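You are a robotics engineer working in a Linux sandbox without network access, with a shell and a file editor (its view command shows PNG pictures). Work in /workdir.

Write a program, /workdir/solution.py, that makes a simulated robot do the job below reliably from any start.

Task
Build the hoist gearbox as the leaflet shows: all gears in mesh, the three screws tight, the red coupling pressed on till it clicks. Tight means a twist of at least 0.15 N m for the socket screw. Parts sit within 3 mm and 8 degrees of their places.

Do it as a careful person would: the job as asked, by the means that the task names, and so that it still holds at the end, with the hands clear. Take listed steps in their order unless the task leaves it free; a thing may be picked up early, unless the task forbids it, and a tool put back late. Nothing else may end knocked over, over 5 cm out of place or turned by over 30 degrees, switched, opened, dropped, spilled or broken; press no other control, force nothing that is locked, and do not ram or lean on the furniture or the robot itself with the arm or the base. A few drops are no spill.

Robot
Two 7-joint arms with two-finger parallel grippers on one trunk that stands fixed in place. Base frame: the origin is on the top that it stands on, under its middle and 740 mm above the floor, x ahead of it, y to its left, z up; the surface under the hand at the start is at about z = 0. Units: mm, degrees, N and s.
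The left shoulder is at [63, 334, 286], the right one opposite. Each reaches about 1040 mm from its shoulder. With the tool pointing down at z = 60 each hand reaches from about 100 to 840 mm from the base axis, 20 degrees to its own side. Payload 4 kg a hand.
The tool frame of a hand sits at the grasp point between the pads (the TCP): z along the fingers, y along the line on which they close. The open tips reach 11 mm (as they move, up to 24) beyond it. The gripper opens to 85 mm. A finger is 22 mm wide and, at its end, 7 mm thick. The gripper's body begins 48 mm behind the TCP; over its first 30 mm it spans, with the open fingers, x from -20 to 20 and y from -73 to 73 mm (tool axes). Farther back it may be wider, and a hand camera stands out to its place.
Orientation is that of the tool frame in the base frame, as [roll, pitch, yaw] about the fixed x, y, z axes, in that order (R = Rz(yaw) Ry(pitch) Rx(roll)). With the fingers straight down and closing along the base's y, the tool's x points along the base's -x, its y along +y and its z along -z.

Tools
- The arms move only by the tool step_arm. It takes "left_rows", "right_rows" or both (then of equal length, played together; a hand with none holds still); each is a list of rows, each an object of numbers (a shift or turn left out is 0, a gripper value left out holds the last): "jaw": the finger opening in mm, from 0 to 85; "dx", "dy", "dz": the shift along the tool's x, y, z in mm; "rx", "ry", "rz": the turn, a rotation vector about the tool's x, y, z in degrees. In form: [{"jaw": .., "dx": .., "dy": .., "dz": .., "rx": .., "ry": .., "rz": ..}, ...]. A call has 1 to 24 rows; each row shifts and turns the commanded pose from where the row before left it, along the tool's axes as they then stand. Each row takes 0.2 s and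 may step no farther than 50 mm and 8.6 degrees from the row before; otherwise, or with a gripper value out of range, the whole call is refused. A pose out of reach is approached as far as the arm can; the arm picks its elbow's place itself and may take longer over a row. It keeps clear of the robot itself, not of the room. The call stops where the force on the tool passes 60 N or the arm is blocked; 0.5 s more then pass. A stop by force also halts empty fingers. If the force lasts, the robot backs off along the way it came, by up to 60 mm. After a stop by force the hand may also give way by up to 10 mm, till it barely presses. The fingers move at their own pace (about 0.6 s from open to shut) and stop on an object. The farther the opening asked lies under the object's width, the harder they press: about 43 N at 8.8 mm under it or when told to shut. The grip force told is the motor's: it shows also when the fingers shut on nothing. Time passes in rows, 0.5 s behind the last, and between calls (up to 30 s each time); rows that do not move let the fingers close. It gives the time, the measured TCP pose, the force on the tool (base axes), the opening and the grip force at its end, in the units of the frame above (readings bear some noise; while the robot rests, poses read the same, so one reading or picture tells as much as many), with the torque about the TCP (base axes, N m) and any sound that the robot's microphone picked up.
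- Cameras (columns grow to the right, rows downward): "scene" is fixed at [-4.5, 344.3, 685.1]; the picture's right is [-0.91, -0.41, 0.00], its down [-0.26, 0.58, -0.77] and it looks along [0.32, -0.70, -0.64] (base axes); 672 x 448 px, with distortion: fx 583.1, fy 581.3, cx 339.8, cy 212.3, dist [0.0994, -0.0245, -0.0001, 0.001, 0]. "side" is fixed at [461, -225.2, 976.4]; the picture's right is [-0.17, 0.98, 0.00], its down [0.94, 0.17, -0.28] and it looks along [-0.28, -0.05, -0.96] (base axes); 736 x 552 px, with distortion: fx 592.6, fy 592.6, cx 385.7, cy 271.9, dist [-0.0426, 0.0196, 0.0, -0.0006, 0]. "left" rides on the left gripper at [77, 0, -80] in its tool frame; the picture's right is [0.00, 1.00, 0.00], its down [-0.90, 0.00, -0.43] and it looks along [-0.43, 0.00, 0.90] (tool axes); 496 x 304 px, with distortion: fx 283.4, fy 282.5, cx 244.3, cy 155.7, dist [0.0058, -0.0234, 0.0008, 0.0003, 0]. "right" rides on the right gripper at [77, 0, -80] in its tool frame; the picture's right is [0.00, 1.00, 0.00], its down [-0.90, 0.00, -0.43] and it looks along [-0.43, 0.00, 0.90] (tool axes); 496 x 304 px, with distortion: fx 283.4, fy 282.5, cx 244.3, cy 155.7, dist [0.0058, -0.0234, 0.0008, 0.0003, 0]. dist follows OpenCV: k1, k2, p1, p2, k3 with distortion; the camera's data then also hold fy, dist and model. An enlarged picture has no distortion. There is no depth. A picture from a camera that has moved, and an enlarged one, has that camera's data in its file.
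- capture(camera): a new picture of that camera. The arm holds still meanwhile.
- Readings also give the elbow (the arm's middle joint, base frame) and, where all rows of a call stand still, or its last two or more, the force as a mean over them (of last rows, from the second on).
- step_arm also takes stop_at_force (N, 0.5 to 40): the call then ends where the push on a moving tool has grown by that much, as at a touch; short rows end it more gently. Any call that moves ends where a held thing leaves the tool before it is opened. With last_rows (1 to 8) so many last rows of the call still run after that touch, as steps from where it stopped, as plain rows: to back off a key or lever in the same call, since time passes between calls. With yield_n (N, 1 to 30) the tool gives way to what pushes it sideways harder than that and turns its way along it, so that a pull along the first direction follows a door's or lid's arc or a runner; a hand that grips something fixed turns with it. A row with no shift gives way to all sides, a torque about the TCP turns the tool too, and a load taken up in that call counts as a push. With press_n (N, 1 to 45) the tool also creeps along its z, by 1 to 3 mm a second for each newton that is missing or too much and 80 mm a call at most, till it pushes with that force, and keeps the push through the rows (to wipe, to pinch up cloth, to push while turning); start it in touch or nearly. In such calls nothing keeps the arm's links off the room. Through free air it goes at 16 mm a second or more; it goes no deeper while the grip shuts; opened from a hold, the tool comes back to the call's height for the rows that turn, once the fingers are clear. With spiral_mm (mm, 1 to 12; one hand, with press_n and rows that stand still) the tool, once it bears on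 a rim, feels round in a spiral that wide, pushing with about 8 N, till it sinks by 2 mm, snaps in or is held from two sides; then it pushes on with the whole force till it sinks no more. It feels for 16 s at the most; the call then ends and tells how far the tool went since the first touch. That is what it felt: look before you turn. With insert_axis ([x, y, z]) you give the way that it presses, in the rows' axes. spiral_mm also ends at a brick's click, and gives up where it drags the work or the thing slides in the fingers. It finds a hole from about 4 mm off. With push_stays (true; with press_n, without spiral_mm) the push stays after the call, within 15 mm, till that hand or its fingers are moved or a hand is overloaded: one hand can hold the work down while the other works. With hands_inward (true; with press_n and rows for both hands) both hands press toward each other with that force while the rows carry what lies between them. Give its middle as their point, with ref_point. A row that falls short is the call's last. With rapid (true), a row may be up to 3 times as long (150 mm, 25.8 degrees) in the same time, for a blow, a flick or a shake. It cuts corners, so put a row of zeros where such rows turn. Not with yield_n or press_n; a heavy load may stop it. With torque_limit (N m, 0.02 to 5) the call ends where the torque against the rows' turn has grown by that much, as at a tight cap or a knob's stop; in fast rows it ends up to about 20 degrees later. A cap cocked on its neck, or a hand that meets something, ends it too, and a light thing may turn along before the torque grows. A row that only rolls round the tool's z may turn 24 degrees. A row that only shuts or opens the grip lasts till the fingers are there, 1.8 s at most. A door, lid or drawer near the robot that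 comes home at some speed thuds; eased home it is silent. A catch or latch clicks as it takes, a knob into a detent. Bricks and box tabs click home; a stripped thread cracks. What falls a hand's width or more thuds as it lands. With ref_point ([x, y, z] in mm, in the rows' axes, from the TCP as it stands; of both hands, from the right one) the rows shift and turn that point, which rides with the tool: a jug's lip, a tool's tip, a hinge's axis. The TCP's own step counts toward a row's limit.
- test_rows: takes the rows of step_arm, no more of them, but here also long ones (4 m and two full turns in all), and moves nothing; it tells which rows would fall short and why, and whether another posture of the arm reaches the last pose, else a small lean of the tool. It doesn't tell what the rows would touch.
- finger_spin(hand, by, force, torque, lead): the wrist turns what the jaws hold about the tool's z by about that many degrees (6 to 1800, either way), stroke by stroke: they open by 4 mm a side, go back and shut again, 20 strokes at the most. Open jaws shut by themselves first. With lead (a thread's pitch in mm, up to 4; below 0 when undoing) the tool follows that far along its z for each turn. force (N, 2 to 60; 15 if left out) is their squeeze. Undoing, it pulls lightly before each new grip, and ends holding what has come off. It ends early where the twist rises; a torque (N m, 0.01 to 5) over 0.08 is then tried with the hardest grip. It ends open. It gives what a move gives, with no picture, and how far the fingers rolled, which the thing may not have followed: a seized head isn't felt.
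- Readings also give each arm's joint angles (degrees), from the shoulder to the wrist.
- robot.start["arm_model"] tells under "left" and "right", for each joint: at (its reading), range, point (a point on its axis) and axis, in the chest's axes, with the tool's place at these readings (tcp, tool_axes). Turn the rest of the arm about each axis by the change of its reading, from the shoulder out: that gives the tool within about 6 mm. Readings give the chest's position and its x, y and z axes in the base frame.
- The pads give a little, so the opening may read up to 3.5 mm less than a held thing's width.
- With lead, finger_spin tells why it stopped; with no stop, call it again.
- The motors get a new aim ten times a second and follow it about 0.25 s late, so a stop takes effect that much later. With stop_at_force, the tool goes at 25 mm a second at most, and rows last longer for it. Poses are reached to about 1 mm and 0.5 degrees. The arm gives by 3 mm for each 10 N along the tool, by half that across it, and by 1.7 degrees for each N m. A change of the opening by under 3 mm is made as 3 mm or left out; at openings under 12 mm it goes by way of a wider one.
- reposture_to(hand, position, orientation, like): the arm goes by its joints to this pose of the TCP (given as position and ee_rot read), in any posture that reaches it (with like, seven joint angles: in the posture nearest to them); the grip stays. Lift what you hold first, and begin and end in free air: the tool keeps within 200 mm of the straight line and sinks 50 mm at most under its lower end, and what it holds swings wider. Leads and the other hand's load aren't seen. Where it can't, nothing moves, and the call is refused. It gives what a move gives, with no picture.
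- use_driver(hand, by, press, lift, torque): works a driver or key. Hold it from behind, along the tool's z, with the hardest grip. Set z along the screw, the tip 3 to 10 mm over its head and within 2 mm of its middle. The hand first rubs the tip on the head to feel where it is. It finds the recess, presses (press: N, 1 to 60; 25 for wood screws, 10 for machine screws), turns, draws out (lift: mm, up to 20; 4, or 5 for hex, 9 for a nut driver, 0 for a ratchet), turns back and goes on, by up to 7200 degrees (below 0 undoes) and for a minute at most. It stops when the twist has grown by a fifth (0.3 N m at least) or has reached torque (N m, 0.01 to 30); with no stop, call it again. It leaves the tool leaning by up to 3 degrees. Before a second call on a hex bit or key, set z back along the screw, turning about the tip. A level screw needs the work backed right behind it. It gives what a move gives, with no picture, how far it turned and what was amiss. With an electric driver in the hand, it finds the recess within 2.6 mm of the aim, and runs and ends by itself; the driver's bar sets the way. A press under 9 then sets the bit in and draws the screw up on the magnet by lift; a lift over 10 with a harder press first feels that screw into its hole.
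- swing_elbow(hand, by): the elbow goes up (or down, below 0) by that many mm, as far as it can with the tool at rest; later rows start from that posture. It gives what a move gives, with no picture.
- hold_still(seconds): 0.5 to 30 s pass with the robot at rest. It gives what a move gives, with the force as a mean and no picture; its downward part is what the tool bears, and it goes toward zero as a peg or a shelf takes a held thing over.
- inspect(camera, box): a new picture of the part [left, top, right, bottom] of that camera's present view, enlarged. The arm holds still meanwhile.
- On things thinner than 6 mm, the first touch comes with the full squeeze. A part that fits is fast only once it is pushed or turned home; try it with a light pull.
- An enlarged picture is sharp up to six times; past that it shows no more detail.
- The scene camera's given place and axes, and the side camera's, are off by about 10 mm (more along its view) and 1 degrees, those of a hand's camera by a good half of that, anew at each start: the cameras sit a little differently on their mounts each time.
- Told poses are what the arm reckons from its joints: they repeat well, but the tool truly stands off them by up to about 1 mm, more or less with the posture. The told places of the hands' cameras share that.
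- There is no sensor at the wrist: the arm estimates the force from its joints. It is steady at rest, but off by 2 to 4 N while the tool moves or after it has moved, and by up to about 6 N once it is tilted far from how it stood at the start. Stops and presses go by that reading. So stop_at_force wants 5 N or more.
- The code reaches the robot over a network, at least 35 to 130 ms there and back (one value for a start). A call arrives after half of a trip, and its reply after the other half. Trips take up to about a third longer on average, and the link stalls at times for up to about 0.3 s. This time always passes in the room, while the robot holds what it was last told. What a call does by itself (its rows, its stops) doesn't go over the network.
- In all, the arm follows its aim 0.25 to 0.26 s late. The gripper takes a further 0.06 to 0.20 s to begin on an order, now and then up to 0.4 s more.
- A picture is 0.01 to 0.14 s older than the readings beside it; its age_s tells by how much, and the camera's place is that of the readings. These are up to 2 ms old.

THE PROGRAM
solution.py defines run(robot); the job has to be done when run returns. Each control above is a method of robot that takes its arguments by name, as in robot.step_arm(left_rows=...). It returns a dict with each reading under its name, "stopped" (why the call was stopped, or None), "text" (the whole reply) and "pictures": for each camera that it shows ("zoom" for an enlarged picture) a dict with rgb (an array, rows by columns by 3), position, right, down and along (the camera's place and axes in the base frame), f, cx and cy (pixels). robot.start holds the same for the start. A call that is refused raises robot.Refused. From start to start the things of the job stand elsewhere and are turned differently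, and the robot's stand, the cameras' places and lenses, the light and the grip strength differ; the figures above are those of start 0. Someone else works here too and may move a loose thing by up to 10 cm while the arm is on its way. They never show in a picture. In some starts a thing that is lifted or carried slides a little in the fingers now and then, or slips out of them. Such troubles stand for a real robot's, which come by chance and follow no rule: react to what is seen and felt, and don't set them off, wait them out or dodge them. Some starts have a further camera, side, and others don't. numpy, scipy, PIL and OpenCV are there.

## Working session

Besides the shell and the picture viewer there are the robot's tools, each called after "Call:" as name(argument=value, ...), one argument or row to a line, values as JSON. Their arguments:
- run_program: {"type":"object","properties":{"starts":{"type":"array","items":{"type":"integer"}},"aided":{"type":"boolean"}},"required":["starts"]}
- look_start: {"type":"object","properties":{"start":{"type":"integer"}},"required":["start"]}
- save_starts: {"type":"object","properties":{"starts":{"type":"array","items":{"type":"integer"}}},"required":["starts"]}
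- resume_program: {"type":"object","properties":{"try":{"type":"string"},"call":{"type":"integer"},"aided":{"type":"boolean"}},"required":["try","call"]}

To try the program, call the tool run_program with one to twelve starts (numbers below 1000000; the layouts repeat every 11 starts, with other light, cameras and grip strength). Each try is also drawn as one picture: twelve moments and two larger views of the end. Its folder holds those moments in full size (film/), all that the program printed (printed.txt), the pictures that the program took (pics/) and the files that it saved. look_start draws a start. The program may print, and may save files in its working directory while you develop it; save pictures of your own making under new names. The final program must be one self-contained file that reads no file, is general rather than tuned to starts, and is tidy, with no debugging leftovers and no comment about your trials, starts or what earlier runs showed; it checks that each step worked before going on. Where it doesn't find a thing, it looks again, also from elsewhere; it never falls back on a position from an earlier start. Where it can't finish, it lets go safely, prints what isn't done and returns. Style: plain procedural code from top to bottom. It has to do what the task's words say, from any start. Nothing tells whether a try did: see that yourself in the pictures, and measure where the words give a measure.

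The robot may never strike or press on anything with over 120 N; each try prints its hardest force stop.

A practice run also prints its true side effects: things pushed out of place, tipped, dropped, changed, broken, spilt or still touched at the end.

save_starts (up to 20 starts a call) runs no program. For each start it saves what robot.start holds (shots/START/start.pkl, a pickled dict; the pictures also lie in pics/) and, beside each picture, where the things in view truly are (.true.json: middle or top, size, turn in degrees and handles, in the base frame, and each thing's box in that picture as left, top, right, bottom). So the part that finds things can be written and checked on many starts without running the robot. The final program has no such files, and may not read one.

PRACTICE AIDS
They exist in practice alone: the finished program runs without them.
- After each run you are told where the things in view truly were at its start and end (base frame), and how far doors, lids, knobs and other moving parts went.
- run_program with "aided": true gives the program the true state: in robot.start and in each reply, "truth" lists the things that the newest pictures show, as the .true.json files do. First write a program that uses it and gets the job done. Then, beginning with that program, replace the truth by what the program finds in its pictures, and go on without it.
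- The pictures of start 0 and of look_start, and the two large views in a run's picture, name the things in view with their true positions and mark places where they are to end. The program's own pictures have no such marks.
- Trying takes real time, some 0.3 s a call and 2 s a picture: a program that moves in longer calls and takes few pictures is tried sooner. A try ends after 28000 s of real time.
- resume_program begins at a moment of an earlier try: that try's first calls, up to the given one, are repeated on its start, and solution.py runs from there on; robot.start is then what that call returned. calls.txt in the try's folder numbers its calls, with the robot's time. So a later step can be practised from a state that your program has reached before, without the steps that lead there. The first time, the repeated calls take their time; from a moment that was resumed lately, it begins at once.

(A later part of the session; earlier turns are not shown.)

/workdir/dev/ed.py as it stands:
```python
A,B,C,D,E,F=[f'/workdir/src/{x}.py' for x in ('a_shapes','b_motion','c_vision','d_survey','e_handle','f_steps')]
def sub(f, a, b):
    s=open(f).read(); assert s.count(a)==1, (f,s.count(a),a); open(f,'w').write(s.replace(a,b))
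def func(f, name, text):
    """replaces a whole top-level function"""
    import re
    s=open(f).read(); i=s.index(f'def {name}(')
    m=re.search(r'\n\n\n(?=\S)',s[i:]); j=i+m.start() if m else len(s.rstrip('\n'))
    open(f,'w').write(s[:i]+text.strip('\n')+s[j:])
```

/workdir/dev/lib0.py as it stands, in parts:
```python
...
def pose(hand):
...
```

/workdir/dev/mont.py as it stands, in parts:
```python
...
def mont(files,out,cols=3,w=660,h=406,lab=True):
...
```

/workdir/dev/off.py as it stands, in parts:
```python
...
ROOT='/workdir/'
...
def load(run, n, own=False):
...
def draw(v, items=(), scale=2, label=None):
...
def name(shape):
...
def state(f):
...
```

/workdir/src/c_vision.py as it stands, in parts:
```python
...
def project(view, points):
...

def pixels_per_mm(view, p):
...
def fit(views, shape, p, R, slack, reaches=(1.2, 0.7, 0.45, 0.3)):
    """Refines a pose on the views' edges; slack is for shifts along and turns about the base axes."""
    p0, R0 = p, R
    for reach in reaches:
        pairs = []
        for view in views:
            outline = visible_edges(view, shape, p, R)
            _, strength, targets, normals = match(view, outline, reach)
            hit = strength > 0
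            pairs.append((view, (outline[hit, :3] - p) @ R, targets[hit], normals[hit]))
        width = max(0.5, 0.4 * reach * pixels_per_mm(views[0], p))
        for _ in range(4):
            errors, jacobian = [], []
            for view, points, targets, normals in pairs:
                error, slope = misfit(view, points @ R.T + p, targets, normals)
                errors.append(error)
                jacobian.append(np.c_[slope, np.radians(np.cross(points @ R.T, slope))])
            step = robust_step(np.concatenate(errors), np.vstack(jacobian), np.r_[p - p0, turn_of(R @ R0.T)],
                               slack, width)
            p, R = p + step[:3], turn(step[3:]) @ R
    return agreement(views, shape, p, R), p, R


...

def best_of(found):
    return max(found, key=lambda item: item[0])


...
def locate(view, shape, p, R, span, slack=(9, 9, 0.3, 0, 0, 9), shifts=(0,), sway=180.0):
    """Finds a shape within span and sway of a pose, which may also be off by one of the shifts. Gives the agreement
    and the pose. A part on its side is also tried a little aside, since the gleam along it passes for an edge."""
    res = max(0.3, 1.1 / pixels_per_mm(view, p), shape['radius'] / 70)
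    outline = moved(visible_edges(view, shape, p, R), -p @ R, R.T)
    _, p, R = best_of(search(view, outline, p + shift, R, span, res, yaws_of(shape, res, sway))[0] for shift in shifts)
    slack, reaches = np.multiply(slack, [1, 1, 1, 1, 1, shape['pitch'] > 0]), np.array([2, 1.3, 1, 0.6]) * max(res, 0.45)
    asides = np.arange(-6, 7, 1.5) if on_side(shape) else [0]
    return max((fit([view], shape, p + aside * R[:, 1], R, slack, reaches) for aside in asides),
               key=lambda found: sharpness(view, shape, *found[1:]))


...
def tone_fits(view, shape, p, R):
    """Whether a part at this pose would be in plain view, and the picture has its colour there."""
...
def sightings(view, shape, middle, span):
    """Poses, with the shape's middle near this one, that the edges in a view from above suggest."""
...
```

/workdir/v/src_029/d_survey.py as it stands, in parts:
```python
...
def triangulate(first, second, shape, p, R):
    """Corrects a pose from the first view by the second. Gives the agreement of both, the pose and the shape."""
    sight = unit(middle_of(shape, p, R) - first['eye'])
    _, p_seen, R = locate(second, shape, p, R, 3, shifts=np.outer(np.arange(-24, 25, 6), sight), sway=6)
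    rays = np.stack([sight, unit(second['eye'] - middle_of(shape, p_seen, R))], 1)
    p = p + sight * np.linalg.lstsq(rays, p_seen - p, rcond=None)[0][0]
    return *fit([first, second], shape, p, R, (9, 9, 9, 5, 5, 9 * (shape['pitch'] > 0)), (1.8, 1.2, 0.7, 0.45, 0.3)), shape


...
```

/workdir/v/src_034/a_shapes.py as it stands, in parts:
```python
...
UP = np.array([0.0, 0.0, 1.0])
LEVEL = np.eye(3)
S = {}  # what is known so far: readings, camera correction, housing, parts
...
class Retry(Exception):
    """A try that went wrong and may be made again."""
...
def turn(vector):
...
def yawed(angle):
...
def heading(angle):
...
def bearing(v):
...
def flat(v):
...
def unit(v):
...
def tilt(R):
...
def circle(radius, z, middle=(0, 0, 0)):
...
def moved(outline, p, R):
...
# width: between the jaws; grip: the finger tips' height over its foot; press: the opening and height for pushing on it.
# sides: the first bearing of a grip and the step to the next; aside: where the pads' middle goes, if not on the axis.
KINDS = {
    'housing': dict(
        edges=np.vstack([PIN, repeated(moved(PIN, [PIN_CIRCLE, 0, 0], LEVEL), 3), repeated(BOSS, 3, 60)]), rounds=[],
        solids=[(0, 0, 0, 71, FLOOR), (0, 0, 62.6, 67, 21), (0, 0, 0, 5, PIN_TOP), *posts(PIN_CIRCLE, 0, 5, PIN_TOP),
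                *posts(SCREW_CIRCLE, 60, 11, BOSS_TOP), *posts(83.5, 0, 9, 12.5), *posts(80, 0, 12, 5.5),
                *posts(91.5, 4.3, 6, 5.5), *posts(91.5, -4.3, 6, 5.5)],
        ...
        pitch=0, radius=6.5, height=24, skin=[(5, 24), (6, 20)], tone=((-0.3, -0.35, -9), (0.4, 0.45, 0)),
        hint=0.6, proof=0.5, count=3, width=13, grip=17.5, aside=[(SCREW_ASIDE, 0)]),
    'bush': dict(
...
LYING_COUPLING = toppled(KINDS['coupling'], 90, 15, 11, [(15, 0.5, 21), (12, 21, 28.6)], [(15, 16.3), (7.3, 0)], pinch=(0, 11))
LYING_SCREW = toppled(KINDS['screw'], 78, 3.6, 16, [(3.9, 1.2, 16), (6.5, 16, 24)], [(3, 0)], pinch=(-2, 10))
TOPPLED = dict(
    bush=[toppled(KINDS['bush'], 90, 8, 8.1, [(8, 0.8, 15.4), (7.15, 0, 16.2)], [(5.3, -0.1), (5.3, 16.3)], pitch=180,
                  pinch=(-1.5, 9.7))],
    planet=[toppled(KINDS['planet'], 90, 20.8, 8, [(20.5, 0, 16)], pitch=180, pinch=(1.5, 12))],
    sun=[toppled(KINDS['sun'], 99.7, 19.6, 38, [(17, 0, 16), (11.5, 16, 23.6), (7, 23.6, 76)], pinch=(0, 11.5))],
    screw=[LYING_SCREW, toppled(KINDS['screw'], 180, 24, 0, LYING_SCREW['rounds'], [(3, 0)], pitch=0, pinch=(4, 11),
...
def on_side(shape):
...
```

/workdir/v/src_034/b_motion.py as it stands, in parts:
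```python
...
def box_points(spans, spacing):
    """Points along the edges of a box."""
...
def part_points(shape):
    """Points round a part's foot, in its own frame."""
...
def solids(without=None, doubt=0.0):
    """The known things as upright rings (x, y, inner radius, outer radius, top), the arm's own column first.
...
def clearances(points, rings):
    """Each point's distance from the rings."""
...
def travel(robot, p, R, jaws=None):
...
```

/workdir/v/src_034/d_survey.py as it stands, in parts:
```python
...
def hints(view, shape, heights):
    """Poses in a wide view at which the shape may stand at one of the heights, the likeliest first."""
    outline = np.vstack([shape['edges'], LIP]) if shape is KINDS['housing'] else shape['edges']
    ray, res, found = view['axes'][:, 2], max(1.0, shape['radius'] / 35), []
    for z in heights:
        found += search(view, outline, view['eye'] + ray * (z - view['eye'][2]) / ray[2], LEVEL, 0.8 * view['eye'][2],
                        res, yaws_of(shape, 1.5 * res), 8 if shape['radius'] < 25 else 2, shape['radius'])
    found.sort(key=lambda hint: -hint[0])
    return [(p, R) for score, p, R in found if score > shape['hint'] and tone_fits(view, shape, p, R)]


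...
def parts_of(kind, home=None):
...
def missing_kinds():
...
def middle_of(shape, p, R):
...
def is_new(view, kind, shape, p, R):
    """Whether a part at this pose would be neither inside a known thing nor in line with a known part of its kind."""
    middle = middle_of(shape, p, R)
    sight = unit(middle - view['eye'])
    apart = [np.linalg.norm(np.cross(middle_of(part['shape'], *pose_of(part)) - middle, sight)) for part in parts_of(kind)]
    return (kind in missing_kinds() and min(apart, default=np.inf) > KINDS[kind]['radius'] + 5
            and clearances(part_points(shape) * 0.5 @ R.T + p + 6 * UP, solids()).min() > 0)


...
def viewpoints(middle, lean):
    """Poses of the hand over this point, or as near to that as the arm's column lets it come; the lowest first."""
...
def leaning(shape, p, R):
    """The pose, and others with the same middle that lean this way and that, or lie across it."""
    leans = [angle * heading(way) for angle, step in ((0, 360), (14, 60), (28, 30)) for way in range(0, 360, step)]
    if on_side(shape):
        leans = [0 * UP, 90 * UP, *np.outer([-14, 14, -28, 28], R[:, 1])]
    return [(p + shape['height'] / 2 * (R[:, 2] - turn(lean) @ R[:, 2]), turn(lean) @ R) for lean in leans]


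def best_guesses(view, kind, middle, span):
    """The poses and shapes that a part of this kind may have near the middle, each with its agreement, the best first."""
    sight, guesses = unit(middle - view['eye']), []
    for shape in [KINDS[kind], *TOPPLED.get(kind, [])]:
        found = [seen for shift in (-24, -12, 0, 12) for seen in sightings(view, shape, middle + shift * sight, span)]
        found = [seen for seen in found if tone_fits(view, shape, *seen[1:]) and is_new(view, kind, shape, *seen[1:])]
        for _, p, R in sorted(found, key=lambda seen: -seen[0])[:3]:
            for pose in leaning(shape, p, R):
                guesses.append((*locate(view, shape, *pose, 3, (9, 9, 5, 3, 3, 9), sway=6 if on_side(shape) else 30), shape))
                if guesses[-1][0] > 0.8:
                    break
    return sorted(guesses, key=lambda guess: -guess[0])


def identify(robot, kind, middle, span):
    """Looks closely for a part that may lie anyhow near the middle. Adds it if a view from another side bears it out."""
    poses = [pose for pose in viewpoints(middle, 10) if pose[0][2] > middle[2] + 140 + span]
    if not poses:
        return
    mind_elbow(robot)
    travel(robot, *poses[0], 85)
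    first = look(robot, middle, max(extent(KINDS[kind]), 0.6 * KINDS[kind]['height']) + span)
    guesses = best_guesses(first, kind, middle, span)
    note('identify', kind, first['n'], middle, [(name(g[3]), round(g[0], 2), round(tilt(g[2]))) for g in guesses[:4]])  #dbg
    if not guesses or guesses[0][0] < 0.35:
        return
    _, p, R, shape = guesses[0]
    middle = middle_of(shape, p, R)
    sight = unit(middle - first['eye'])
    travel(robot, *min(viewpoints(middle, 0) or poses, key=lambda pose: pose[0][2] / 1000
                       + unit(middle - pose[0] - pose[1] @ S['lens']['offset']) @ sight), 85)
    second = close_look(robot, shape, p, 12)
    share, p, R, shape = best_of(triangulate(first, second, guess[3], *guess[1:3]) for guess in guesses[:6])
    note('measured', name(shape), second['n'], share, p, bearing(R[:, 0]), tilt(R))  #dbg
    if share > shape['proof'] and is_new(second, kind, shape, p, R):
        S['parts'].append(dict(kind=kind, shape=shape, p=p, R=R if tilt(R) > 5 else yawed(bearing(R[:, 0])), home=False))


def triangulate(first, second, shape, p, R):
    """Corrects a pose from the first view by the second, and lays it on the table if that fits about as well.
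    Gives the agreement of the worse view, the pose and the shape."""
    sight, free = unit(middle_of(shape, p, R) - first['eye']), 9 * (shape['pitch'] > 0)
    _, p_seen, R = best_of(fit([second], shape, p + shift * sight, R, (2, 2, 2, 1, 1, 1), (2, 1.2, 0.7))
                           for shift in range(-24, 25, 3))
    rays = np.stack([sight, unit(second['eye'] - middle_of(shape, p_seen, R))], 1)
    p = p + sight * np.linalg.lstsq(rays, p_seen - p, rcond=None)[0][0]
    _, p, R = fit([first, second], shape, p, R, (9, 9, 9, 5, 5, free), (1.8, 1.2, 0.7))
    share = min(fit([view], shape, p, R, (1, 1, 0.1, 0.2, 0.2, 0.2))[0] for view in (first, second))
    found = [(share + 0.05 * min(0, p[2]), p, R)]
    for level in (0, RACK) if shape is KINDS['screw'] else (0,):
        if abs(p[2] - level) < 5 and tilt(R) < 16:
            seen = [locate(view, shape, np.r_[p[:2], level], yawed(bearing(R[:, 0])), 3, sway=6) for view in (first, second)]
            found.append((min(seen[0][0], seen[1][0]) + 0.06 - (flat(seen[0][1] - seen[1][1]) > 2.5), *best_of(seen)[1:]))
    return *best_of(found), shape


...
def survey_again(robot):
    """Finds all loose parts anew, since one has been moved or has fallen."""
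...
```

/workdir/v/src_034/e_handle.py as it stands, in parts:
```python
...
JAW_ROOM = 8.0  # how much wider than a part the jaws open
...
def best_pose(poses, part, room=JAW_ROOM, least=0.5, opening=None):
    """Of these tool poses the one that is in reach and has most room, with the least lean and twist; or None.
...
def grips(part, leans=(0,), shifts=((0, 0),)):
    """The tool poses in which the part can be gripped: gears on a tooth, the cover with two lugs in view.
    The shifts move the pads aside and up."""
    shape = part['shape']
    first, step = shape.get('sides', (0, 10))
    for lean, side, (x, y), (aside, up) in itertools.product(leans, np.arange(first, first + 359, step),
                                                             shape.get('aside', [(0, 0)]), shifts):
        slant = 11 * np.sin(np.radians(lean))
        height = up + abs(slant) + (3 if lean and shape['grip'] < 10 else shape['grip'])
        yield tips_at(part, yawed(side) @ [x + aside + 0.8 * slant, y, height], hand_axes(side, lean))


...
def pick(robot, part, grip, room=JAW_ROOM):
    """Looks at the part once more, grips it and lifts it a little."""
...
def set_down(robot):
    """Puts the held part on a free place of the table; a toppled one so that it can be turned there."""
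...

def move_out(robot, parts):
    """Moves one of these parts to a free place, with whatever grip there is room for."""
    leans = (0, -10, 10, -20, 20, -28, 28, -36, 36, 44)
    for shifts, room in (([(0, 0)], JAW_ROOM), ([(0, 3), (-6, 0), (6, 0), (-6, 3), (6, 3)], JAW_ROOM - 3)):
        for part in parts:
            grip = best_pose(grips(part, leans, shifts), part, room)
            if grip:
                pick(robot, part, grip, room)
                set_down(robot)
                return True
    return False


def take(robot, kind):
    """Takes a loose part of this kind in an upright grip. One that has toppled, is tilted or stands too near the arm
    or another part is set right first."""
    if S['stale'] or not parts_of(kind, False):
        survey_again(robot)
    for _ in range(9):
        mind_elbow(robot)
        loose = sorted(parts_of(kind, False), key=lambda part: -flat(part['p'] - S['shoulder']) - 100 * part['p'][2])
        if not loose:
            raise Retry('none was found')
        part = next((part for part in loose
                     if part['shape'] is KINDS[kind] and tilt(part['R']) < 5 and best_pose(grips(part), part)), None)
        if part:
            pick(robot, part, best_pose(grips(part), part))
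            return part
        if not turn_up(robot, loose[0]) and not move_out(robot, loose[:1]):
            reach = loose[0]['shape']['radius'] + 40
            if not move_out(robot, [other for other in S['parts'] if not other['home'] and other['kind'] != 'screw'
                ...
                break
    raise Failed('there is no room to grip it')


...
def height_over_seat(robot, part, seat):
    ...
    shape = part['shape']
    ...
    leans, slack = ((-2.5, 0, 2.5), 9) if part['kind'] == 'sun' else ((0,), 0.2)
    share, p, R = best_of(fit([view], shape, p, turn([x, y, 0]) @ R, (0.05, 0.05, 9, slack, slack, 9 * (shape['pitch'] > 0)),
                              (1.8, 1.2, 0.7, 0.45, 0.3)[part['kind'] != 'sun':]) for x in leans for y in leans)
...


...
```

View /workdir/v/m.png

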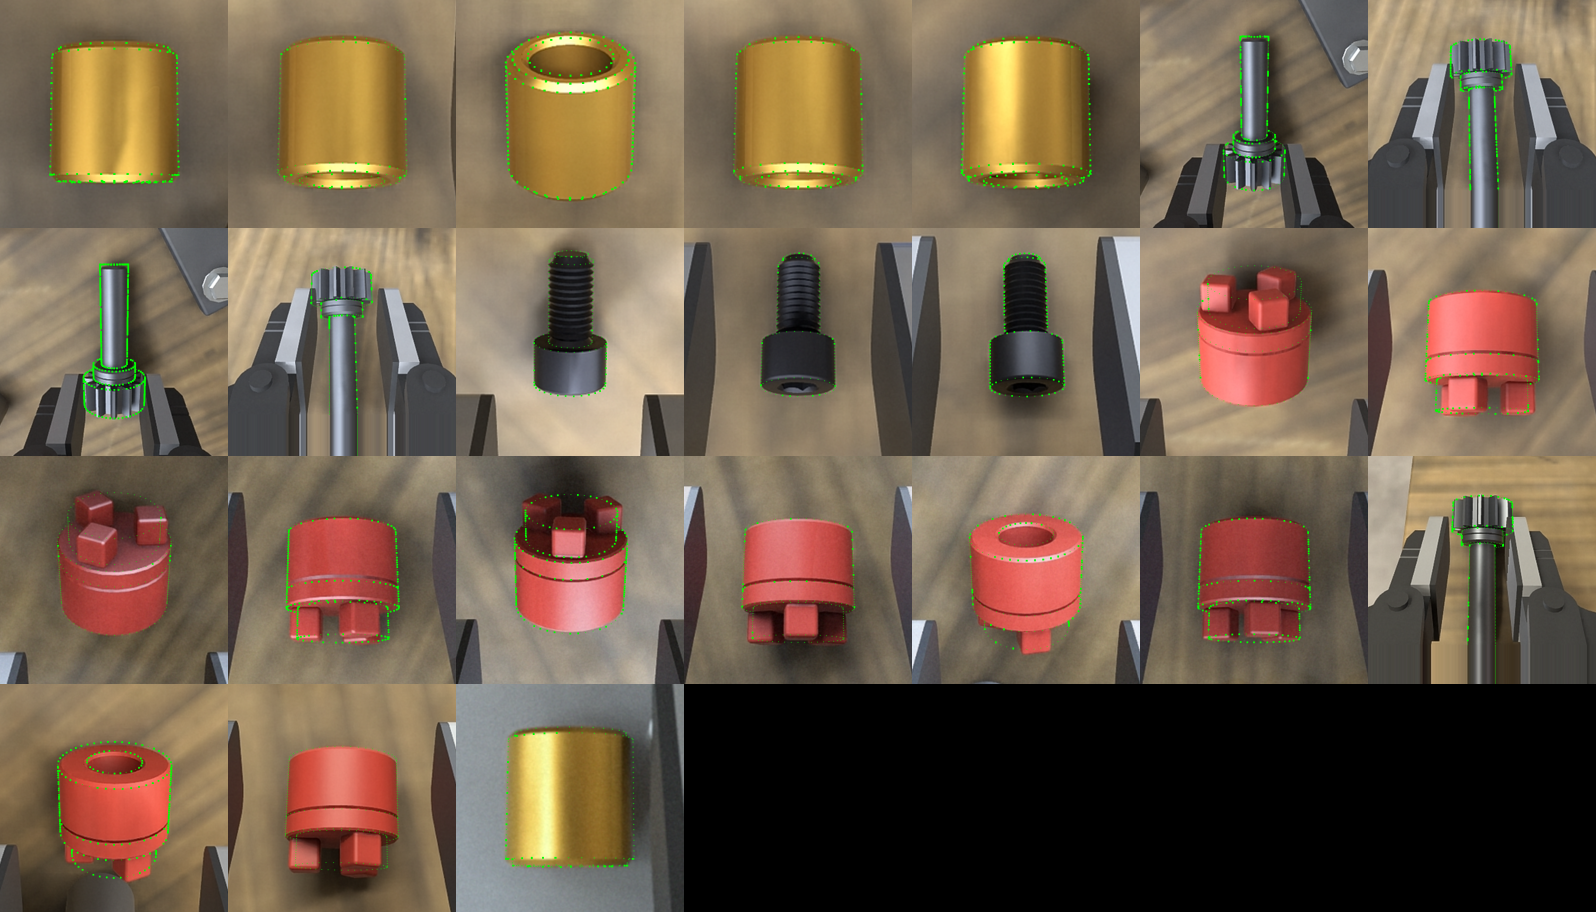

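```bash
cd /workdir/dev && python3 - <<'E'
from ed import *
sub(D,"((0, 360), (14, 60), (28, 30)) for way","((0, 360), (15, 60), (30, 30), (45, 24)) for way")
sub(D,"np.outer([-14, 14, -28, 28], R[:, 1])","np.outer([-15, 15, -30, 30], R[:, 1])")
sub(D,'''                guesses.append((*locate(view, shape, *pose, 3, (9, 9, 5, 3, 3, 9), sway=6 if on_side(shape) else 30), shape))
                if guesses[-1][0] > 0.8:
''','''                _, *pose = locate(view, shape, *pose, 6, (9, 9, 5, 3, 3, 9), sway=6 if on_side(shape) else 30)
                guesses.append((*fit([view], shape, *pose, (9, 9, 5, 3, 3, 9 * (shape['pitch'] > 0))), shape))
                if guesses[-1][0] > shape['proof'] + 0.3 and tilt(guesses[-1][2]) < 8:
''')
sub(D,'''    middle = middle_of(shape, p, R)
    sight = unit(middle - view['eye'])
    apart =''','''    middle = middle_of(shape, p, R)
    sight = unit(middle - view['eye'])
    core = np.vstack([circle((inner + outer) / 2, 0.6 * top, (x, y, 0)) for x, y, inner, outer, top in shape['solids']])
    apart =''')
sub(D,"clearances(part_points(shape) * 0.5 @ R.T + p + 6 * UP, solids()).min() > 0)","clearances(moved(core, p, R)[:, :3], solids()).min() > -2)")
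sub(D,'''    sight = unit(middle - first['eye'])
    travel(robot, *min(viewpoints(middle, 0) or poses, key=lambda pose: pose[0][2] / 1000
                       + unit(middle - pose[0] - pose[1] @ S['lens']['offset']) @ sight), 85)
''','''    shunned = unit(middle - first['eye']) + 0.5 * R[:, 2] * [1, 1, 0]
    travel(robot, *min(viewpoints(middle, 0) or poses, key=lambda pose: pose[0][2] / 1000
                       + unit(middle - pose[0] - pose[1] @ S['lens']['offset']) @ shunned), 85)
''')
E
cat > y6.py <<'E'
from off import *
d=ROOT+'runs/034_start43'; state(d+'/state_drop576.3.pkl')
S['parts']=[q for q in S['parts'] if q['home'] or q['kind']!='planet']
ims=[]
for n in (118,129):
    t=time.time(); a,b=load(d,n),load(d,n+1)
    g=best_guesses(a,'planet',np.array([255.7,-90.3,28]),85)
    print(round(time.time()-t),[(name(x[3]),round(float(x[0]),2),round(tilt(x[2])),middle_of(x[3],x[1],x[2]).round()) for x in g[:4]])
    r=sorted((triangulate(a,b,x[3],*x[1:3]) for x in g[:6]),key=lambda s:-s[0])
    for s,p,R,sh in r[:3]: print('     ',name(sh),round(s,2),middle_of(sh,p,R),round(bearing(R[:,2])),round(tilt(R),1),is_new(b,'planet',sh,p,R))
    s,p,R,sh=r[0]
    for v in (a,b):
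        im=draw(v,[(sh,p,R)],3); c=(project(v,middle_of(sh,p,R))*3).astype(int); h=int(3*pixels_per_mm(v,p)*sh['radius']*1.5)
        ims.append(cv2.getRectSubPix(im,(2*h,2*h),tuple(map(float,c))))
mont(ims,ROOT+'v/m.png',4,400,400)
E
python3 y6.py
```

```text
18 [('planet', 0.74, 29, array([257., -63.,  34.])), ('planet', 0.74, 30, array([257., -63.,  32.])), ('planet', 0.71, 30, array([258., -63.,  42.])), ('planet', 0.63, 23, array([256., -63.,  32.]))]
      planet 0.22 [257.93 -63.28  44.2 ] 153 30.1 True
      planet 0.22 [257.98 -63.29  44.26] 153 30.3 True
      planet 0.2 [249.36 -63.41  29.15] -7 41.5 True
18 [('planet', 0.88, 41, array([247., -62.,  31.])), ('planet', 0.77, 29, array([257., -63.,  33.])), ('planet', 0.74, 29, array([257., -63.,  41.])), ('planet', 0.73, 24, array([256., -63.,  30.]))]
      planet 0.87 [247.84 -61.46  35.63] -7 42.6 True
      planet 0.25 [253.53 -64.23  15.27] 159 24.9 False
      planet 0.25 [257.94 -62.91  43.16] 161 29.4 True
```

View /workdir/v/m.png

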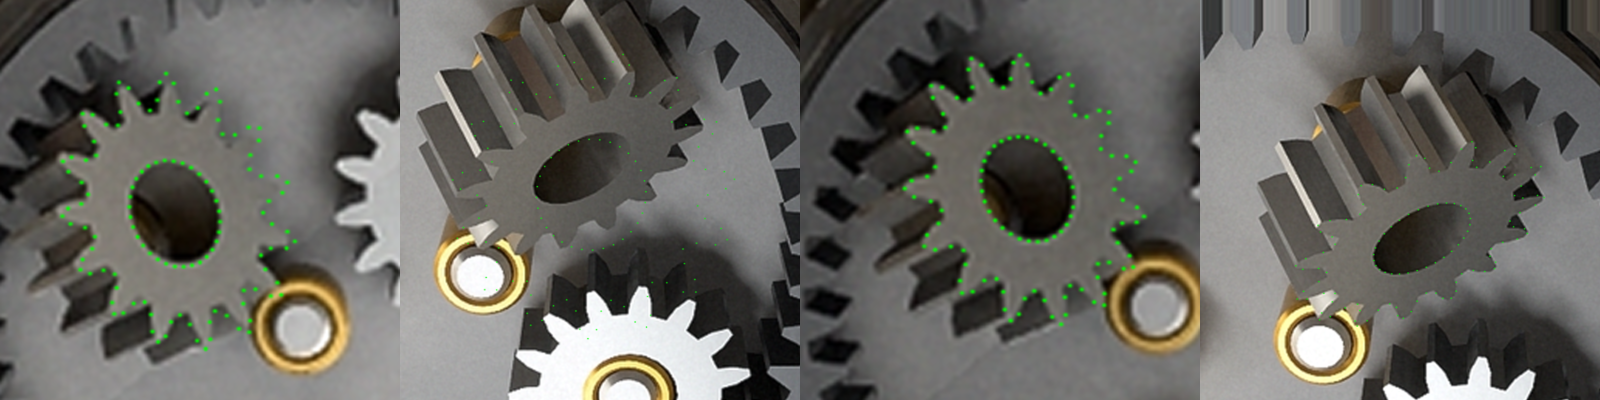

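```bash
cd /workdir/dev && python3 - <<'E'
from ed import *
func(D,'best_guesses','''
def best_guesses(view, kind, middle, span):
    """The poses and shapes that a part of this kind may have near the middle, each with its agreement, the best first.
    A face that leans towards the line of sight looks much like one that leans away, so both are given."""
    sight, slack, guesses = unit(middle - view['eye']), (9, 9, 5, 3, 3, 9), []
    for shape in [KINDS[kind], *TOPPLED.get(kind, [])]:
        found = [seen for shift in (-24, -12, 0, 12) for seen in sightings(view, shape, middle + shift * sight, span)]
        found = [seen for seen in found if tone_fits(view, shape, *seen[1:]) and is_new(view, kind, shape, *seen[1:])]
        for _, p, R in ranked(found)[:3]:
            for pose in leaning(shape, p, R):
                _, *pose = locate(view, shape, *pose, 6, slack, sway=6 if on_side(shape) else 30)
                guesses.append((*fit([view], shape, *pose, slack), shape))
                if guesses[-1][0] > shape['proof'] + 0.3 and tilt(pose[1]) < 8:
                    break
    guesses = ranked(guesses)[:6]
    for _, p, R, shape in guesses[:3]:
        top = p + shape['height'] * R[:, 2]
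        sight = unit(top - view['eye'])
        R = (LEVEL - 2 * np.outer(sight, sight)) @ R * [1, 1, -1]
        if not on_side(shape):
            guesses.append((*fit([view], shape, top - shape['height'] * R[:, 2], R, slack), shape))
    return ranked(guesses)
''')
sub(D,"for guess in guesses[:6])","for guess in guesses)")
sub(D,"    found.sort(key=lambda hint: -hint[0])\n    return [(p, R) for score, p, R in found if","    return [(p, R) for score, p, R in ranked(found) if")
sub(C,'''def best_of(found):
    return max(found, key=lambda item: item[0])
''','''def ranked(found):
    return sorted(found, key=lambda item: -item[0])
''')
import re
for f in (C,D,E):
    s=open(f).read()
    while 'best_of(' in s:
        i=s.index('best_of('); j=i+8; d=1
        while d: d+={'(':1,')':-1}.get(s[j],0); j+=1
        body=s[i+8:j-1]; body=re.sub(r'\n ( +)',r'\n\1',body)
        s=s[:i]+'ranked('+body+')[0]'+s[j:]
    open(f,'w').write(s)
# round parts never turn about their own axis in a fit
sub(C,'''    p0, R0 = p, R
    for reach''','''    p0, R0, slack = p, R, np.multiply(slack, [1, 1, 1, 1, 1, shape['pitch'] > 0])
    for reach''')
sub(C,'''    slack, reaches = np.multiply(slack, [1, 1, 1, 1, 1, shape['pitch'] > 0]), np.array([2, 1.3, 1, 0.6]) * max(res, 0.45)
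''','''    reaches = np.array([2, 1.3, 1, 0.6]) * max(res, 0.45)
''')
sub(D,'''    sight, free = unit(middle_of(shape, p, R) - first['eye']), 9 * (shape['pitch'] > 0)
''','''    sight = unit(middle_of(shape, p, R) - first['eye'])
''')
sub(D,"(9, 9, 9, 5, 5, free)","(9, 9, 9, 5, 5, 9)")
sub(E,"slack, slack, 9 * (shape['pitch'] > 0)),","slack, slack, 9),")
# grips
sub(E,"height = up + abs(slant)","height = min(up, shape.get('spare', up)) + abs(slant)")
sub(A,"# sides: the first bearing","# spare: how much higher they may be, where that is little.\n# sides: the first bearing")
sub(A,"count=3, width=13, grip=17.5,","count=3, width=13, grip=17.5, spare=3,")
sub(A,"[(3, 0)], pinch=(-2, 10))","[(3, 0)], pinch=(-2, 10), spare=0)")
sub(A,"pinch=(-1.5, 9.7))]","pinch=(-1.5, 9.7), sides=(0, 90), spare=0)]")
func(E,'move_out','''
def move_out(robot, parts):
    """Moves one of these parts to a free place, with whatever grip there is room for."""
    leans = (0, -10, 10, -20, 20, -28, 28, -36, 36, -44, 44)
    for asides, ups, room in (([0], [0], JAW_ROOM), ([0, -6, 6], [0, 3], 5), ([0, -4, 4, -8.5, 8.5], [0, 6], 4)):
        for part in parts:
            grip = best_pose(grips(part, leans, itertools.product(asides, ups)), part, room)
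            if grip:
                pick(robot, part, grip, room)
                set_down(robot)
                return True
    return False
''')
sub(E,'''    if S['stale'] or not parts_of(kind, False):
        survey_again(robot)
''','''    if S['stale'] or kind in missing_kinds():
        survey_again(robot)
    if kind in missing_kinds():
        raise Retry(f'a {kind} was not found')
''')
sub(E,'''        if not loose:
            raise Retry('none was found')
''','''        loose = [part for part in loose if flat(part['p'] - S['housing']['p']) < 100] or loose
''')
sub(E,'''or another part is set right first."""''','''or another part is set right first. One that has fallen on the housing comes before the others."""''')
E
sed -i 's/for x in g\[:6\]/for x in g/' y6.py y1.py; python3 y6.py
cat > y7.py <<'E'
from off import *
d=ROOT+'runs/034_start43'
rng=np.random.default_rng(1); leans = (0, -10, 10, -20, 20, -28, 28, -36, 36, -44, 44)
def stage(part):
    for i,(asides, ups, room) in enumerate((([0], [0], JAW_ROOM), ([0, -6, 6], [0, 3], 5), ([0, -4, 4, -8.5, 8.5], [0, 6], 4))):
        g=best_pose(grips(part, leans, itertools.product(asides, ups)), part, room)
        if g: return i,round(tilt(-g[1]))
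    return None
for cp in ('bush1','bush3'):
  for sh in (TOPPLED['bush'][0],KINDS['bush']):
    state(d+f'/state_{cp}.pkl'); out=[]
    while len(out)<(30 if 'body' in sh else 12):
        p=S['housing']['p']+54*np.sqrt(rng.random())*heading(rng.random()*360)+16*UP; R=yawed(rng.random()*360)
        pts=(box_points([(-8,8),(-7,7),(8,8)],2) if 'body' in sh else circle(8,8)[:,:3])@R.T+p
        c=clearances(np.vstack([pts,p+8*UP]),solids()[3:]).min()
        if not 0<c<4: continue
        part=dict(kind='bush',shape=sh,p=p,R=R,home=False); out.append(stage(part))
    print(cp,name(sh),out)
state(d+'/state_drop576.3.pkl'); S['parts']=[q for q in S['parts'] if q['home'] or q['kind']!='planet']
R=turn(42.6*heading(83)); print(stage(dict(kind='planet',shape=KINDS['planet'],p=np.array([247.84,-61.46,35.63])-8*R[:,2],R=R,home=False)))
E
time python3 y7.py
```

```text
17 [('planet', 0.89, 43, array([248., -61.,  34.])), ('planet', 0.88, 43, array([248., -62.,  33.])), ('planet', 0.87, 43, array([248., -61.,  38.])), ('planet', 0.74, 29, array([257., -63.,  34.]))]
      planet 0.87 [247.84 -61.68  35.1 ] -7 42.5 True
      planet 0.86 [247.84 -61.67  35.12] -7 42.5 True
      planet 0.86 [247.85 -61.68  35.11] -7 42.5 True
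17 [('planet', 0.88, 41, array([247., -62.,  31.])), ('planet', 0.86, 42, array([248., -61.,  33.])), ('planet', 0.86, 43, array([248., -61.,  36.])), ('planet', 0.77, 29, array([257., -63.,  33.]))]
      planet 0.87 [247.84 -61.46  35.63] -7 42.6 True
      planet 0.87 [247.84 -61.48  35.62] -7 42.6 True
      planet 0.86 [247.84 -61.46  35.64] -7 42.6 True
bush1 bush~0 [None, (1, 20), (1, 20), None, (2, 44), (2, 0), (0, 20), None, (1, 20), (0, 0), (1, 0), (0, 10), None, (0, 10), (0, 10), (0, 0), (1, 20), (1, 10), (1, 10), (0, 0), None, (0, 10), (1, 36), None, None, (0, 10), (1, 10), None, None, (0, 0)]
bush1 bush [(0, 10), (0, 20), (0, 0), (0, 20), (0, 20), (0, 0), (0, 0), (0, 0), (0, 10), (1, 10), (0, 0), (0, 0)]
bush3 bush~0 [(1, 20), None, (1, 10), (1, 10), (0, 0), (1, 44), (1, 28), None, None, (1, 0), (1, 0), (0, 0), None, (1, 0), None, (1, 44), (1, 36), (0, 10), (2, 20), (1, 20), (2, 0), (0, 10), (1, 20), (0, 10), None, (0, 44), (1, 0), (2, 36), None, None]
bush3 bush [(2, 28), (2, 28), (0, 10), (0, 10), (0, 10), (0, 10), (0, 10), (0, 10), (0, 0), (0, 10), (0, 10), (0, 10)]
(1, 2)
real	0m10.435s
user	0m10.565s
sys	0m0.024s
```

```bash
cd /workdir && wc -l src/*.py && cat src/e_handle.py
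```

```text
  216 src/a_shapes.py
  254 src/b_motion.py
  258 src/c_vision.py
  278 src/d_survey.py
  288 src/e_handle.py
  224 src/f_steps.py
 1518 total
# ---------------------------------------------------------------- handling the parts

JAW_ROOM = 8.0  # how much wider than a part the jaws open
GIVE = 0.36  # mm that the arm gives for each N


def held_pose():
    return joined(tool(), S['held']['in hand'])


def tool_for(p, R):
    """The tool's pose that puts the held part at this pose."""
    return joined((p, R), inverse(S['held']['in hand']))


def best_pose(poses, part, room=JAW_ROOM, least=0.5, opening=None):
    """Of these tool poses the one that is in reach and has most room, with the least lean and twist; or None.
    After tries that went wrong, chance has a say, so that the same is not tried again and again."""
    opening = part['shape']['width'] if opening is None else opening
    hand, rings = hand_points(opening, opening + room), solids(part)
    best, best_merit = None, -np.inf
    for p, R in poses:
        cost = abs(twist_of(p, R)) / 60 + tilt(-R) / 5 + 10 * abs(R[2, 1]) + S['tries'] * S['dice'].random()
        if 6 - cost > best_merit and in_reach(p, R):
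            gap = hand_clearance(hand @ R.T + p, rings)
            if gap > least and min(gap, 6) - cost > best_merit:
                best, best_merit = (p, R), min(gap, 6) - cost
    return best


def grips(part, leans=(0,), shifts=((0, 0),)):
    """The tool poses in which the part can be gripped: gears on a tooth, the cover with two lugs in view.
    The shifts move the pads aside and up."""
    shape = part['shape']
    first, step = shape.get('sides', (0, 10))
    for lean, side, (x, y), (aside, up) in itertools.product(leans, np.arange(first, first + 359, step),
                                                             shape.get('aside', [(0, 0)]), shifts):
        slant = 11 * np.sin(np.radians(lean))
        height = min(up, shape.get('spare', up)) + abs(slant) + (3 if lean and shape['grip'] < 10 else shape['grip'])
        yield tips_at(part, yawed(side) @ [x + aside + 0.8 * slant, y, height], hand_axes(side, lean))


def tips_at(part, p, R):
    """The tool's pose that brings the finger tips to this pose in the part's frame."""
    return joined(pose_of(part), (p - finger_tip(part['shape']['width']) * R[:, 2], R))


def next_stance(shape):
    """The frame that a toppled part has once it is turned, in its present frame."""
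    return joined(body_of(shape), inverse(body_of(shape['becomes'])))


def pinches(part):
    """The grips for turning a toppled part: the wrist leans towards the side that is to come on top."""
    shape = part['shape']
    (x, z), lean = shape['pinch'], tilt(next_stance(shape)[1]) / 2 + 5
    poses = [tips_at(part, x * heading(yaw) + z * UP, hand_axes(yaw + 180, lean))
             for yaw in range(0, 360, shape['pitch'] or 10)]
    return [pose for pose in poses if abs(twist_of(*pose)) > 90]


def pick(robot, part, grip, room=JAW_ROOM):
    """Looks at the part once more, grips it and lifts it a little."""
    shape = part['shape']
    above = shape['height'] - shape['grip']
    travel(robot, grip[0] + (above + 24) * UP, grip[1], shape['width'] + room)
    seen = examine(robot, shape, *pose_of(part), 6, sway=12 if 'sides' in shape else 180)
    if not seen:
        raise Retry('it is no longer where it was')
    on_part = joined(inverse((part['p'], part['R'] if 'sides' in shape else seen[1])), grip)
    pose = part['p'], part['R'] = seen[:2]
    p, R = joined(pose, on_part)
    settle(robot, p + (above + 4) * UP, R, inverse(on_part)[0], 0.8)
    move(robot, S['aim'][0] + (p[2] - tool()[0][2]) * UP, step=5, stop_at_force=9)
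    if tool()[0][2] > p[2] + 4:
        rise(robot, above)
        raise Retry('the fingers met something')
    before = tool()  #dbg
    opening = set_jaws(robot, 0)
    note('grip', name(shape), 'lean', tilt(-R), 'twist', twist_of(p, R), 'off', (before[0] - p) @ R, (tool()[0] - p) @ R, opening)  #dbg
    if not shape['width'] - 4 < opening < shape['width'] + 1.5:
        set_jaws(robot, shape['width'] + room)
        rise(robot, above)
        raise Retry('the grip missed')
    offset, axes = joined(inverse(tool()), pose)
    offset[1] = inverse(on_part)[0][1]
    part['in hand'], part['from'], part['width'], S['held'] = (offset, axes), tool(), opening, part
    rise(robot, 12, 5)


def let_go(robot, room=JAW_ROOM):
    part, shape = S['held'], S['held']['shape']
    part['p'], part['R'] = held_pose()
    S['held'] = None
    set_jaws(robot, shape['width'] + room)
    rise(robot, shape['height'] - shape['grip'] + 24, 10)


def grip_holds(robot):
    """Measures how the held part sits in the fingers. Gives False if it has slid in them."""
    part, shape, (p, R) = S['held'], S['held']['shape'], held_pose()
    view = close_look(robot, shape, p, 3)
    _, p_seen, R_seen = locate(view, shape, p, R, 3, (9, 9, 0.02 if shape['radius'] < 10 else 0.2, 0.2, 0.2, 9), sway=12)
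    share = agreement([view], shape, p_seen, R_seen, 0.15)
    note('in hand', part['kind'], view['n'], share, (p_seen - p) @ tool()[1], turn_of(R_seen @ R.T) @ tool()[1])  #dbg
    if share < 0.52 or np.linalg.norm(p_seen - p) > 1.9:
        return False
    part['in hand'] = joined(inverse(tool()), (p_seen, R_seen))
    return True


def put_back(robot):
    """Returns the held part to where it stood, minding that it may hang lower in the fingers now."""
    part, shape, (p, R) = S['held'], S['held']['shape'], S['held']['from']
    slide = shape['height'] - shape['grip']
    part['in hand'] = joined(inverse(tool()), (held_pose()[0] - slide * UP, held_pose()[1]))
    travel(robot, p + (slide + 22) * UP, R)
    settle(robot, p + (slide + 16) * UP, R, np.zeros(3), 0.4)
    push(robot, slide + 17, 8)
    let_go(robot)


def push(robot, depth, force):
    """Goes down by the depth, or until the push has grown to the force, and eases off. Gives whether it was stopped."""
    if force > 40:
        rise(robot, -3 - GIVE * (force - 30), 2.5)
    stopped = move(robot, S['aim'][0] - depth * UP, step=2.5, stop_at_force=force if force <= 40 else 30)
    note('push', force, bool(stopped), held_pose()[0] if S['held'] else tool()[0], S['reading']['right_wrist_force'])  #dbg
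    if tool()[0][2] - S['aim'][0][2] > 1.5:
        rise(robot, tool()[0][2] - S['aim'][0][2] - 0.5)
    return bool(stopped)


def foot_height():
    return held_pose()[0][2]


def free_spots(part):
    """Places among the known things, in reach of an upright hand; first those that are roomy, near and central."""
    spots = np.array([beside_base(radius, around, 0) for radius in range(270, 380, 8) for around in np.arange(-90, 110, 1.5)])
    spots = spots[[off_table(spot) < 0 for spot in spots]]
    rings = solids(part)
    rings[:, 2], rings[:, 4] = 0, 300
    room = clearances(spots, rings) - part['shape']['radius']
    way = flat(spots - part['p']) + 2 * flat(spots[:, :2] - S['table'].mean(0))
    way += 250 * S['tries'] * np.sin(spots @ S['dice'].normal(0, 0.03, 3))
    return spots[np.argsort(0.02 * way - np.minimum(room, 30))[:200:5]]


def set_down(robot):
    """Puts the held part on a free place of the table; a toppled one so that it can be turned there."""
    part = S['held']
    for spot in free_spots(part):
        places = [dict(part, p=spot, R=yawed(yaw)) for yaw in range(0, 360, 10)]
        if 'pinch' in part['shape']:
            places = [place for place in places if best_pose(pinches(place), part, least=3)]
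        pose = best_pose([tool_for(*pose_of(place)) for place in places], part, least=3)
        if pose:
            travel(robot, pose[0] + 25 * UP, pose[1])
            push(robot, foot_height() + 1.5, 8)
            if foot_height() > 3.5 and grip_holds(robot):
                raise Retry('something is in the way')
            let_go(robot)
            part['p'][2], part['R'] = 0, yawed(bearing(part['R'][:, 0]))
            return
    raise Failed('there is no free place on the table')


def turn_up(robot, part):
    """Gives a toppled part a quarter turn towards upright, if it lies so that the hand can do that."""
    grip = 'pinch' in part['shape'] and best_pose(pinches(part), part)
    if grip:
        part['R'] = yawed(side_of(grip[1]) + 180 - bearing(part['R'][:, 0])) @ part['R']
        pick(robot, part, grip)
        rise(robot, 20, 10)
        part['in hand'], part['shape'] = joined(part['in hand'], next_stance(part['shape'])), part['shape']['becomes']
        set_down(robot)
    return bool(grip)


def move_out(robot, parts):
    """Moves one of these parts to a free place, with whatever grip there is room for."""
    leans = (0, -10, 10, -20, 20, -28, 28, -36, 36, -44, 44)
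    for asides, ups, room in (([0], [0], JAW_ROOM), ([0, -6, 6], [0, 3], 5), ([0, -4, 4, -8.5, 8.5], [0, 6], 4)):
        for part in parts:
            grip = best_pose(grips(part, leans, itertools.product(asides, ups)), part, room)
            if grip:
                pick(robot, part, grip, room)
                set_down(robot)
                return True
    return False


def take(robot, kind):
    """Takes a loose part of this kind in an upright grip. One that has toppled, is tilted or stands too near the arm
    or another part is set right first. One that has fallen on the housing comes before the others."""
    if S['stale'] or kind in missing_kinds():
        survey_again(robot)
    if kind in missing_kinds():
        raise Retry(f'a {kind} was not found')
    for _ in range(9):
        mind_elbow(robot)
        loose = sorted(parts_of(kind, False), key=lambda part: -flat(part['p'] - S['shoulder']) - 100 * part['p'][2])
        loose = [part for part in loose if flat(part['p'] - S['housing']['p']) < 100] or loose
        part = next((part for part in loose
                     if part['shape'] is KINDS[kind] and tilt(part['R']) < 5 and best_pose(grips(part), part)), None)
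        if part:
            pick(robot, part, best_pose(grips(part), part))
            return part
        if not turn_up(robot, loose[0]) and not move_out(robot, loose[:1]):
            reach = loose[0]['shape']['radius'] + 40
            if not move_out(robot, [other for other in S['parts'] if not other['home'] and other['kind'] != 'screw'
                                    and flat(other['p'] - loose[0]['p']) < other['shape']['radius'] + reach]):
                break
    raise Failed('there is no room to grip it')


def bring_over(robot, seat, yaws, entry, release):
    """Carries the held part over its seat, with its foot just above entry. release is its height when let go."""
    part = S['held']
    pose = best_pose([tool_for(np.r_[seat[:2], release], yawed(yaw)) for yaw in yaws], part, 5, -1)
    if not pose:
        raise Failed('the hand has no room at its place')
    goal = np.r_[seat[:2], entry + 3], joined(pose, part['in hand'])[1]
    cross(robot, tool_for(*goal)[0] + 6 * UP, pose[1])
    if not grip_holds(robot):
        raise Retry('it has slid in the fingers')
    come_down(robot, tool_for(*goal)[0] + 6 * UP, pose[1])
    settle(robot, *tool_for(*goal), part['in hand'][0], 0.35)
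    note('over', held_pose()[0] - goal[0], turn_of(held_pose()[1] @ goal[1].T))  #dbg
    return goal


def wiggle(robot, goal, size, twist, force):
    """Circles and twists the held part about its goal under a steady push."""
    p = np.r_[goal[0][:2], foot_height()]
    poses = [(p + size * heading(60 * i), yawed(twist * np.sin(i * np.pi / 4)) @ goal[1]) for i in range(15)]
    play(robot, [tool_for(*pose) for pose in poses + [(p, goal[1])]], press_n=force)
    note('wiggle', size, held_pose()[0], S['reading']['right_wrist_force'])  #dbg


def work_in(robot, goal, bite, release, twist, force):
    """Lowers the held part to release: gently, feeling for the way in, and with the force once it is below bite."""
    push(robot, foot_height() - release + 0.6, 8)
    for size in (0.5, 1.0, 1.5, 2.0, 3.0):
        if foot_height() > bite:
            wiggle(robot, goal, size, size * twist, 7)
            push(robot, foot_height() - release + 0.6, 8)
    if release + 1.2 < foot_height() <= bite:
        push(robot, foot_height() - release + GIVE * force, force)
    return foot_height() <= bite


def height_over_seat(robot, part, seat):
    """Looks how far a part that was let go stands over its seat. Gives None if it is not there."""
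    shape = part['shape']
    view = close_look(robot, shape, seat + 4 * UP, 6)
    _, p, R = locate(view, shape, seat, yawed(bearing(part['R'][:, 0])), 1.5, (9, 9, 0.3, 0, 0, 9),
                     np.outer(np.arange(0, 19, 2), UP), max(4, 260 / shape['radius']))
    ray = p + shape['edges'][:, 2].mean() * UP - view['eye']
    p = p + ray * ((seat - p)[:2] @ ray[:2]) / flat(ray) ** 2
    leans, slack = ((-2.5, 0, 2.5), 9) if part['kind'] == 'sun' else ((0,), 0.2)
    share, p, R = ranked(fit([view], shape, p, turn([x, y, 0]) @ R, (0.05, 0.05, 9, slack, slack, 9),
                             (1.8, 1.2, 0.7, 0.45, 0.3)[part['kind'] != 'sun':]) for x in leans for y in leans)[0]
    note('seated', part['kind'], view['n'], share, p - seat, turn_of(R))  #dbg
    if share < shape['proof'] or flat(p - seat) > 2:
        return None
    part['p'], part['R'] = p, R
    return p[2] - seat[2]


def press_down(robot, part, seat, force):
    """Pushes on the part's top with the finger tips. Gives the height over its seat at which it then stands."""
    (opening, level), above = part['shape']['press'], part['p'][2] - seat[2]
    home = seat + (level + finger_tip(opening)) * UP
    pose = best_pose([(home, hand_axes(side)) for side in range(0, 360, 10)], part, 0, -1, opening)
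    if not pose:
        raise Retry('the fingers have no room to press on it')
    travel(robot, home + (above + 12) * UP, pose[1], opening)
    settle(robot, home + (above + 3) * UP, pose[1], np.zeros(3), 0.7)
    push(robot, above + 4 + GIVE * min(force, 40), force)
    height = tool()[0][2] - home[2]
    note('pressed', part['kind'], height)  #dbg
    rise(robot, part['shape']['height'] - level + 25)
    part['p'] = seat + max(height, 0) * UP
    return height
```

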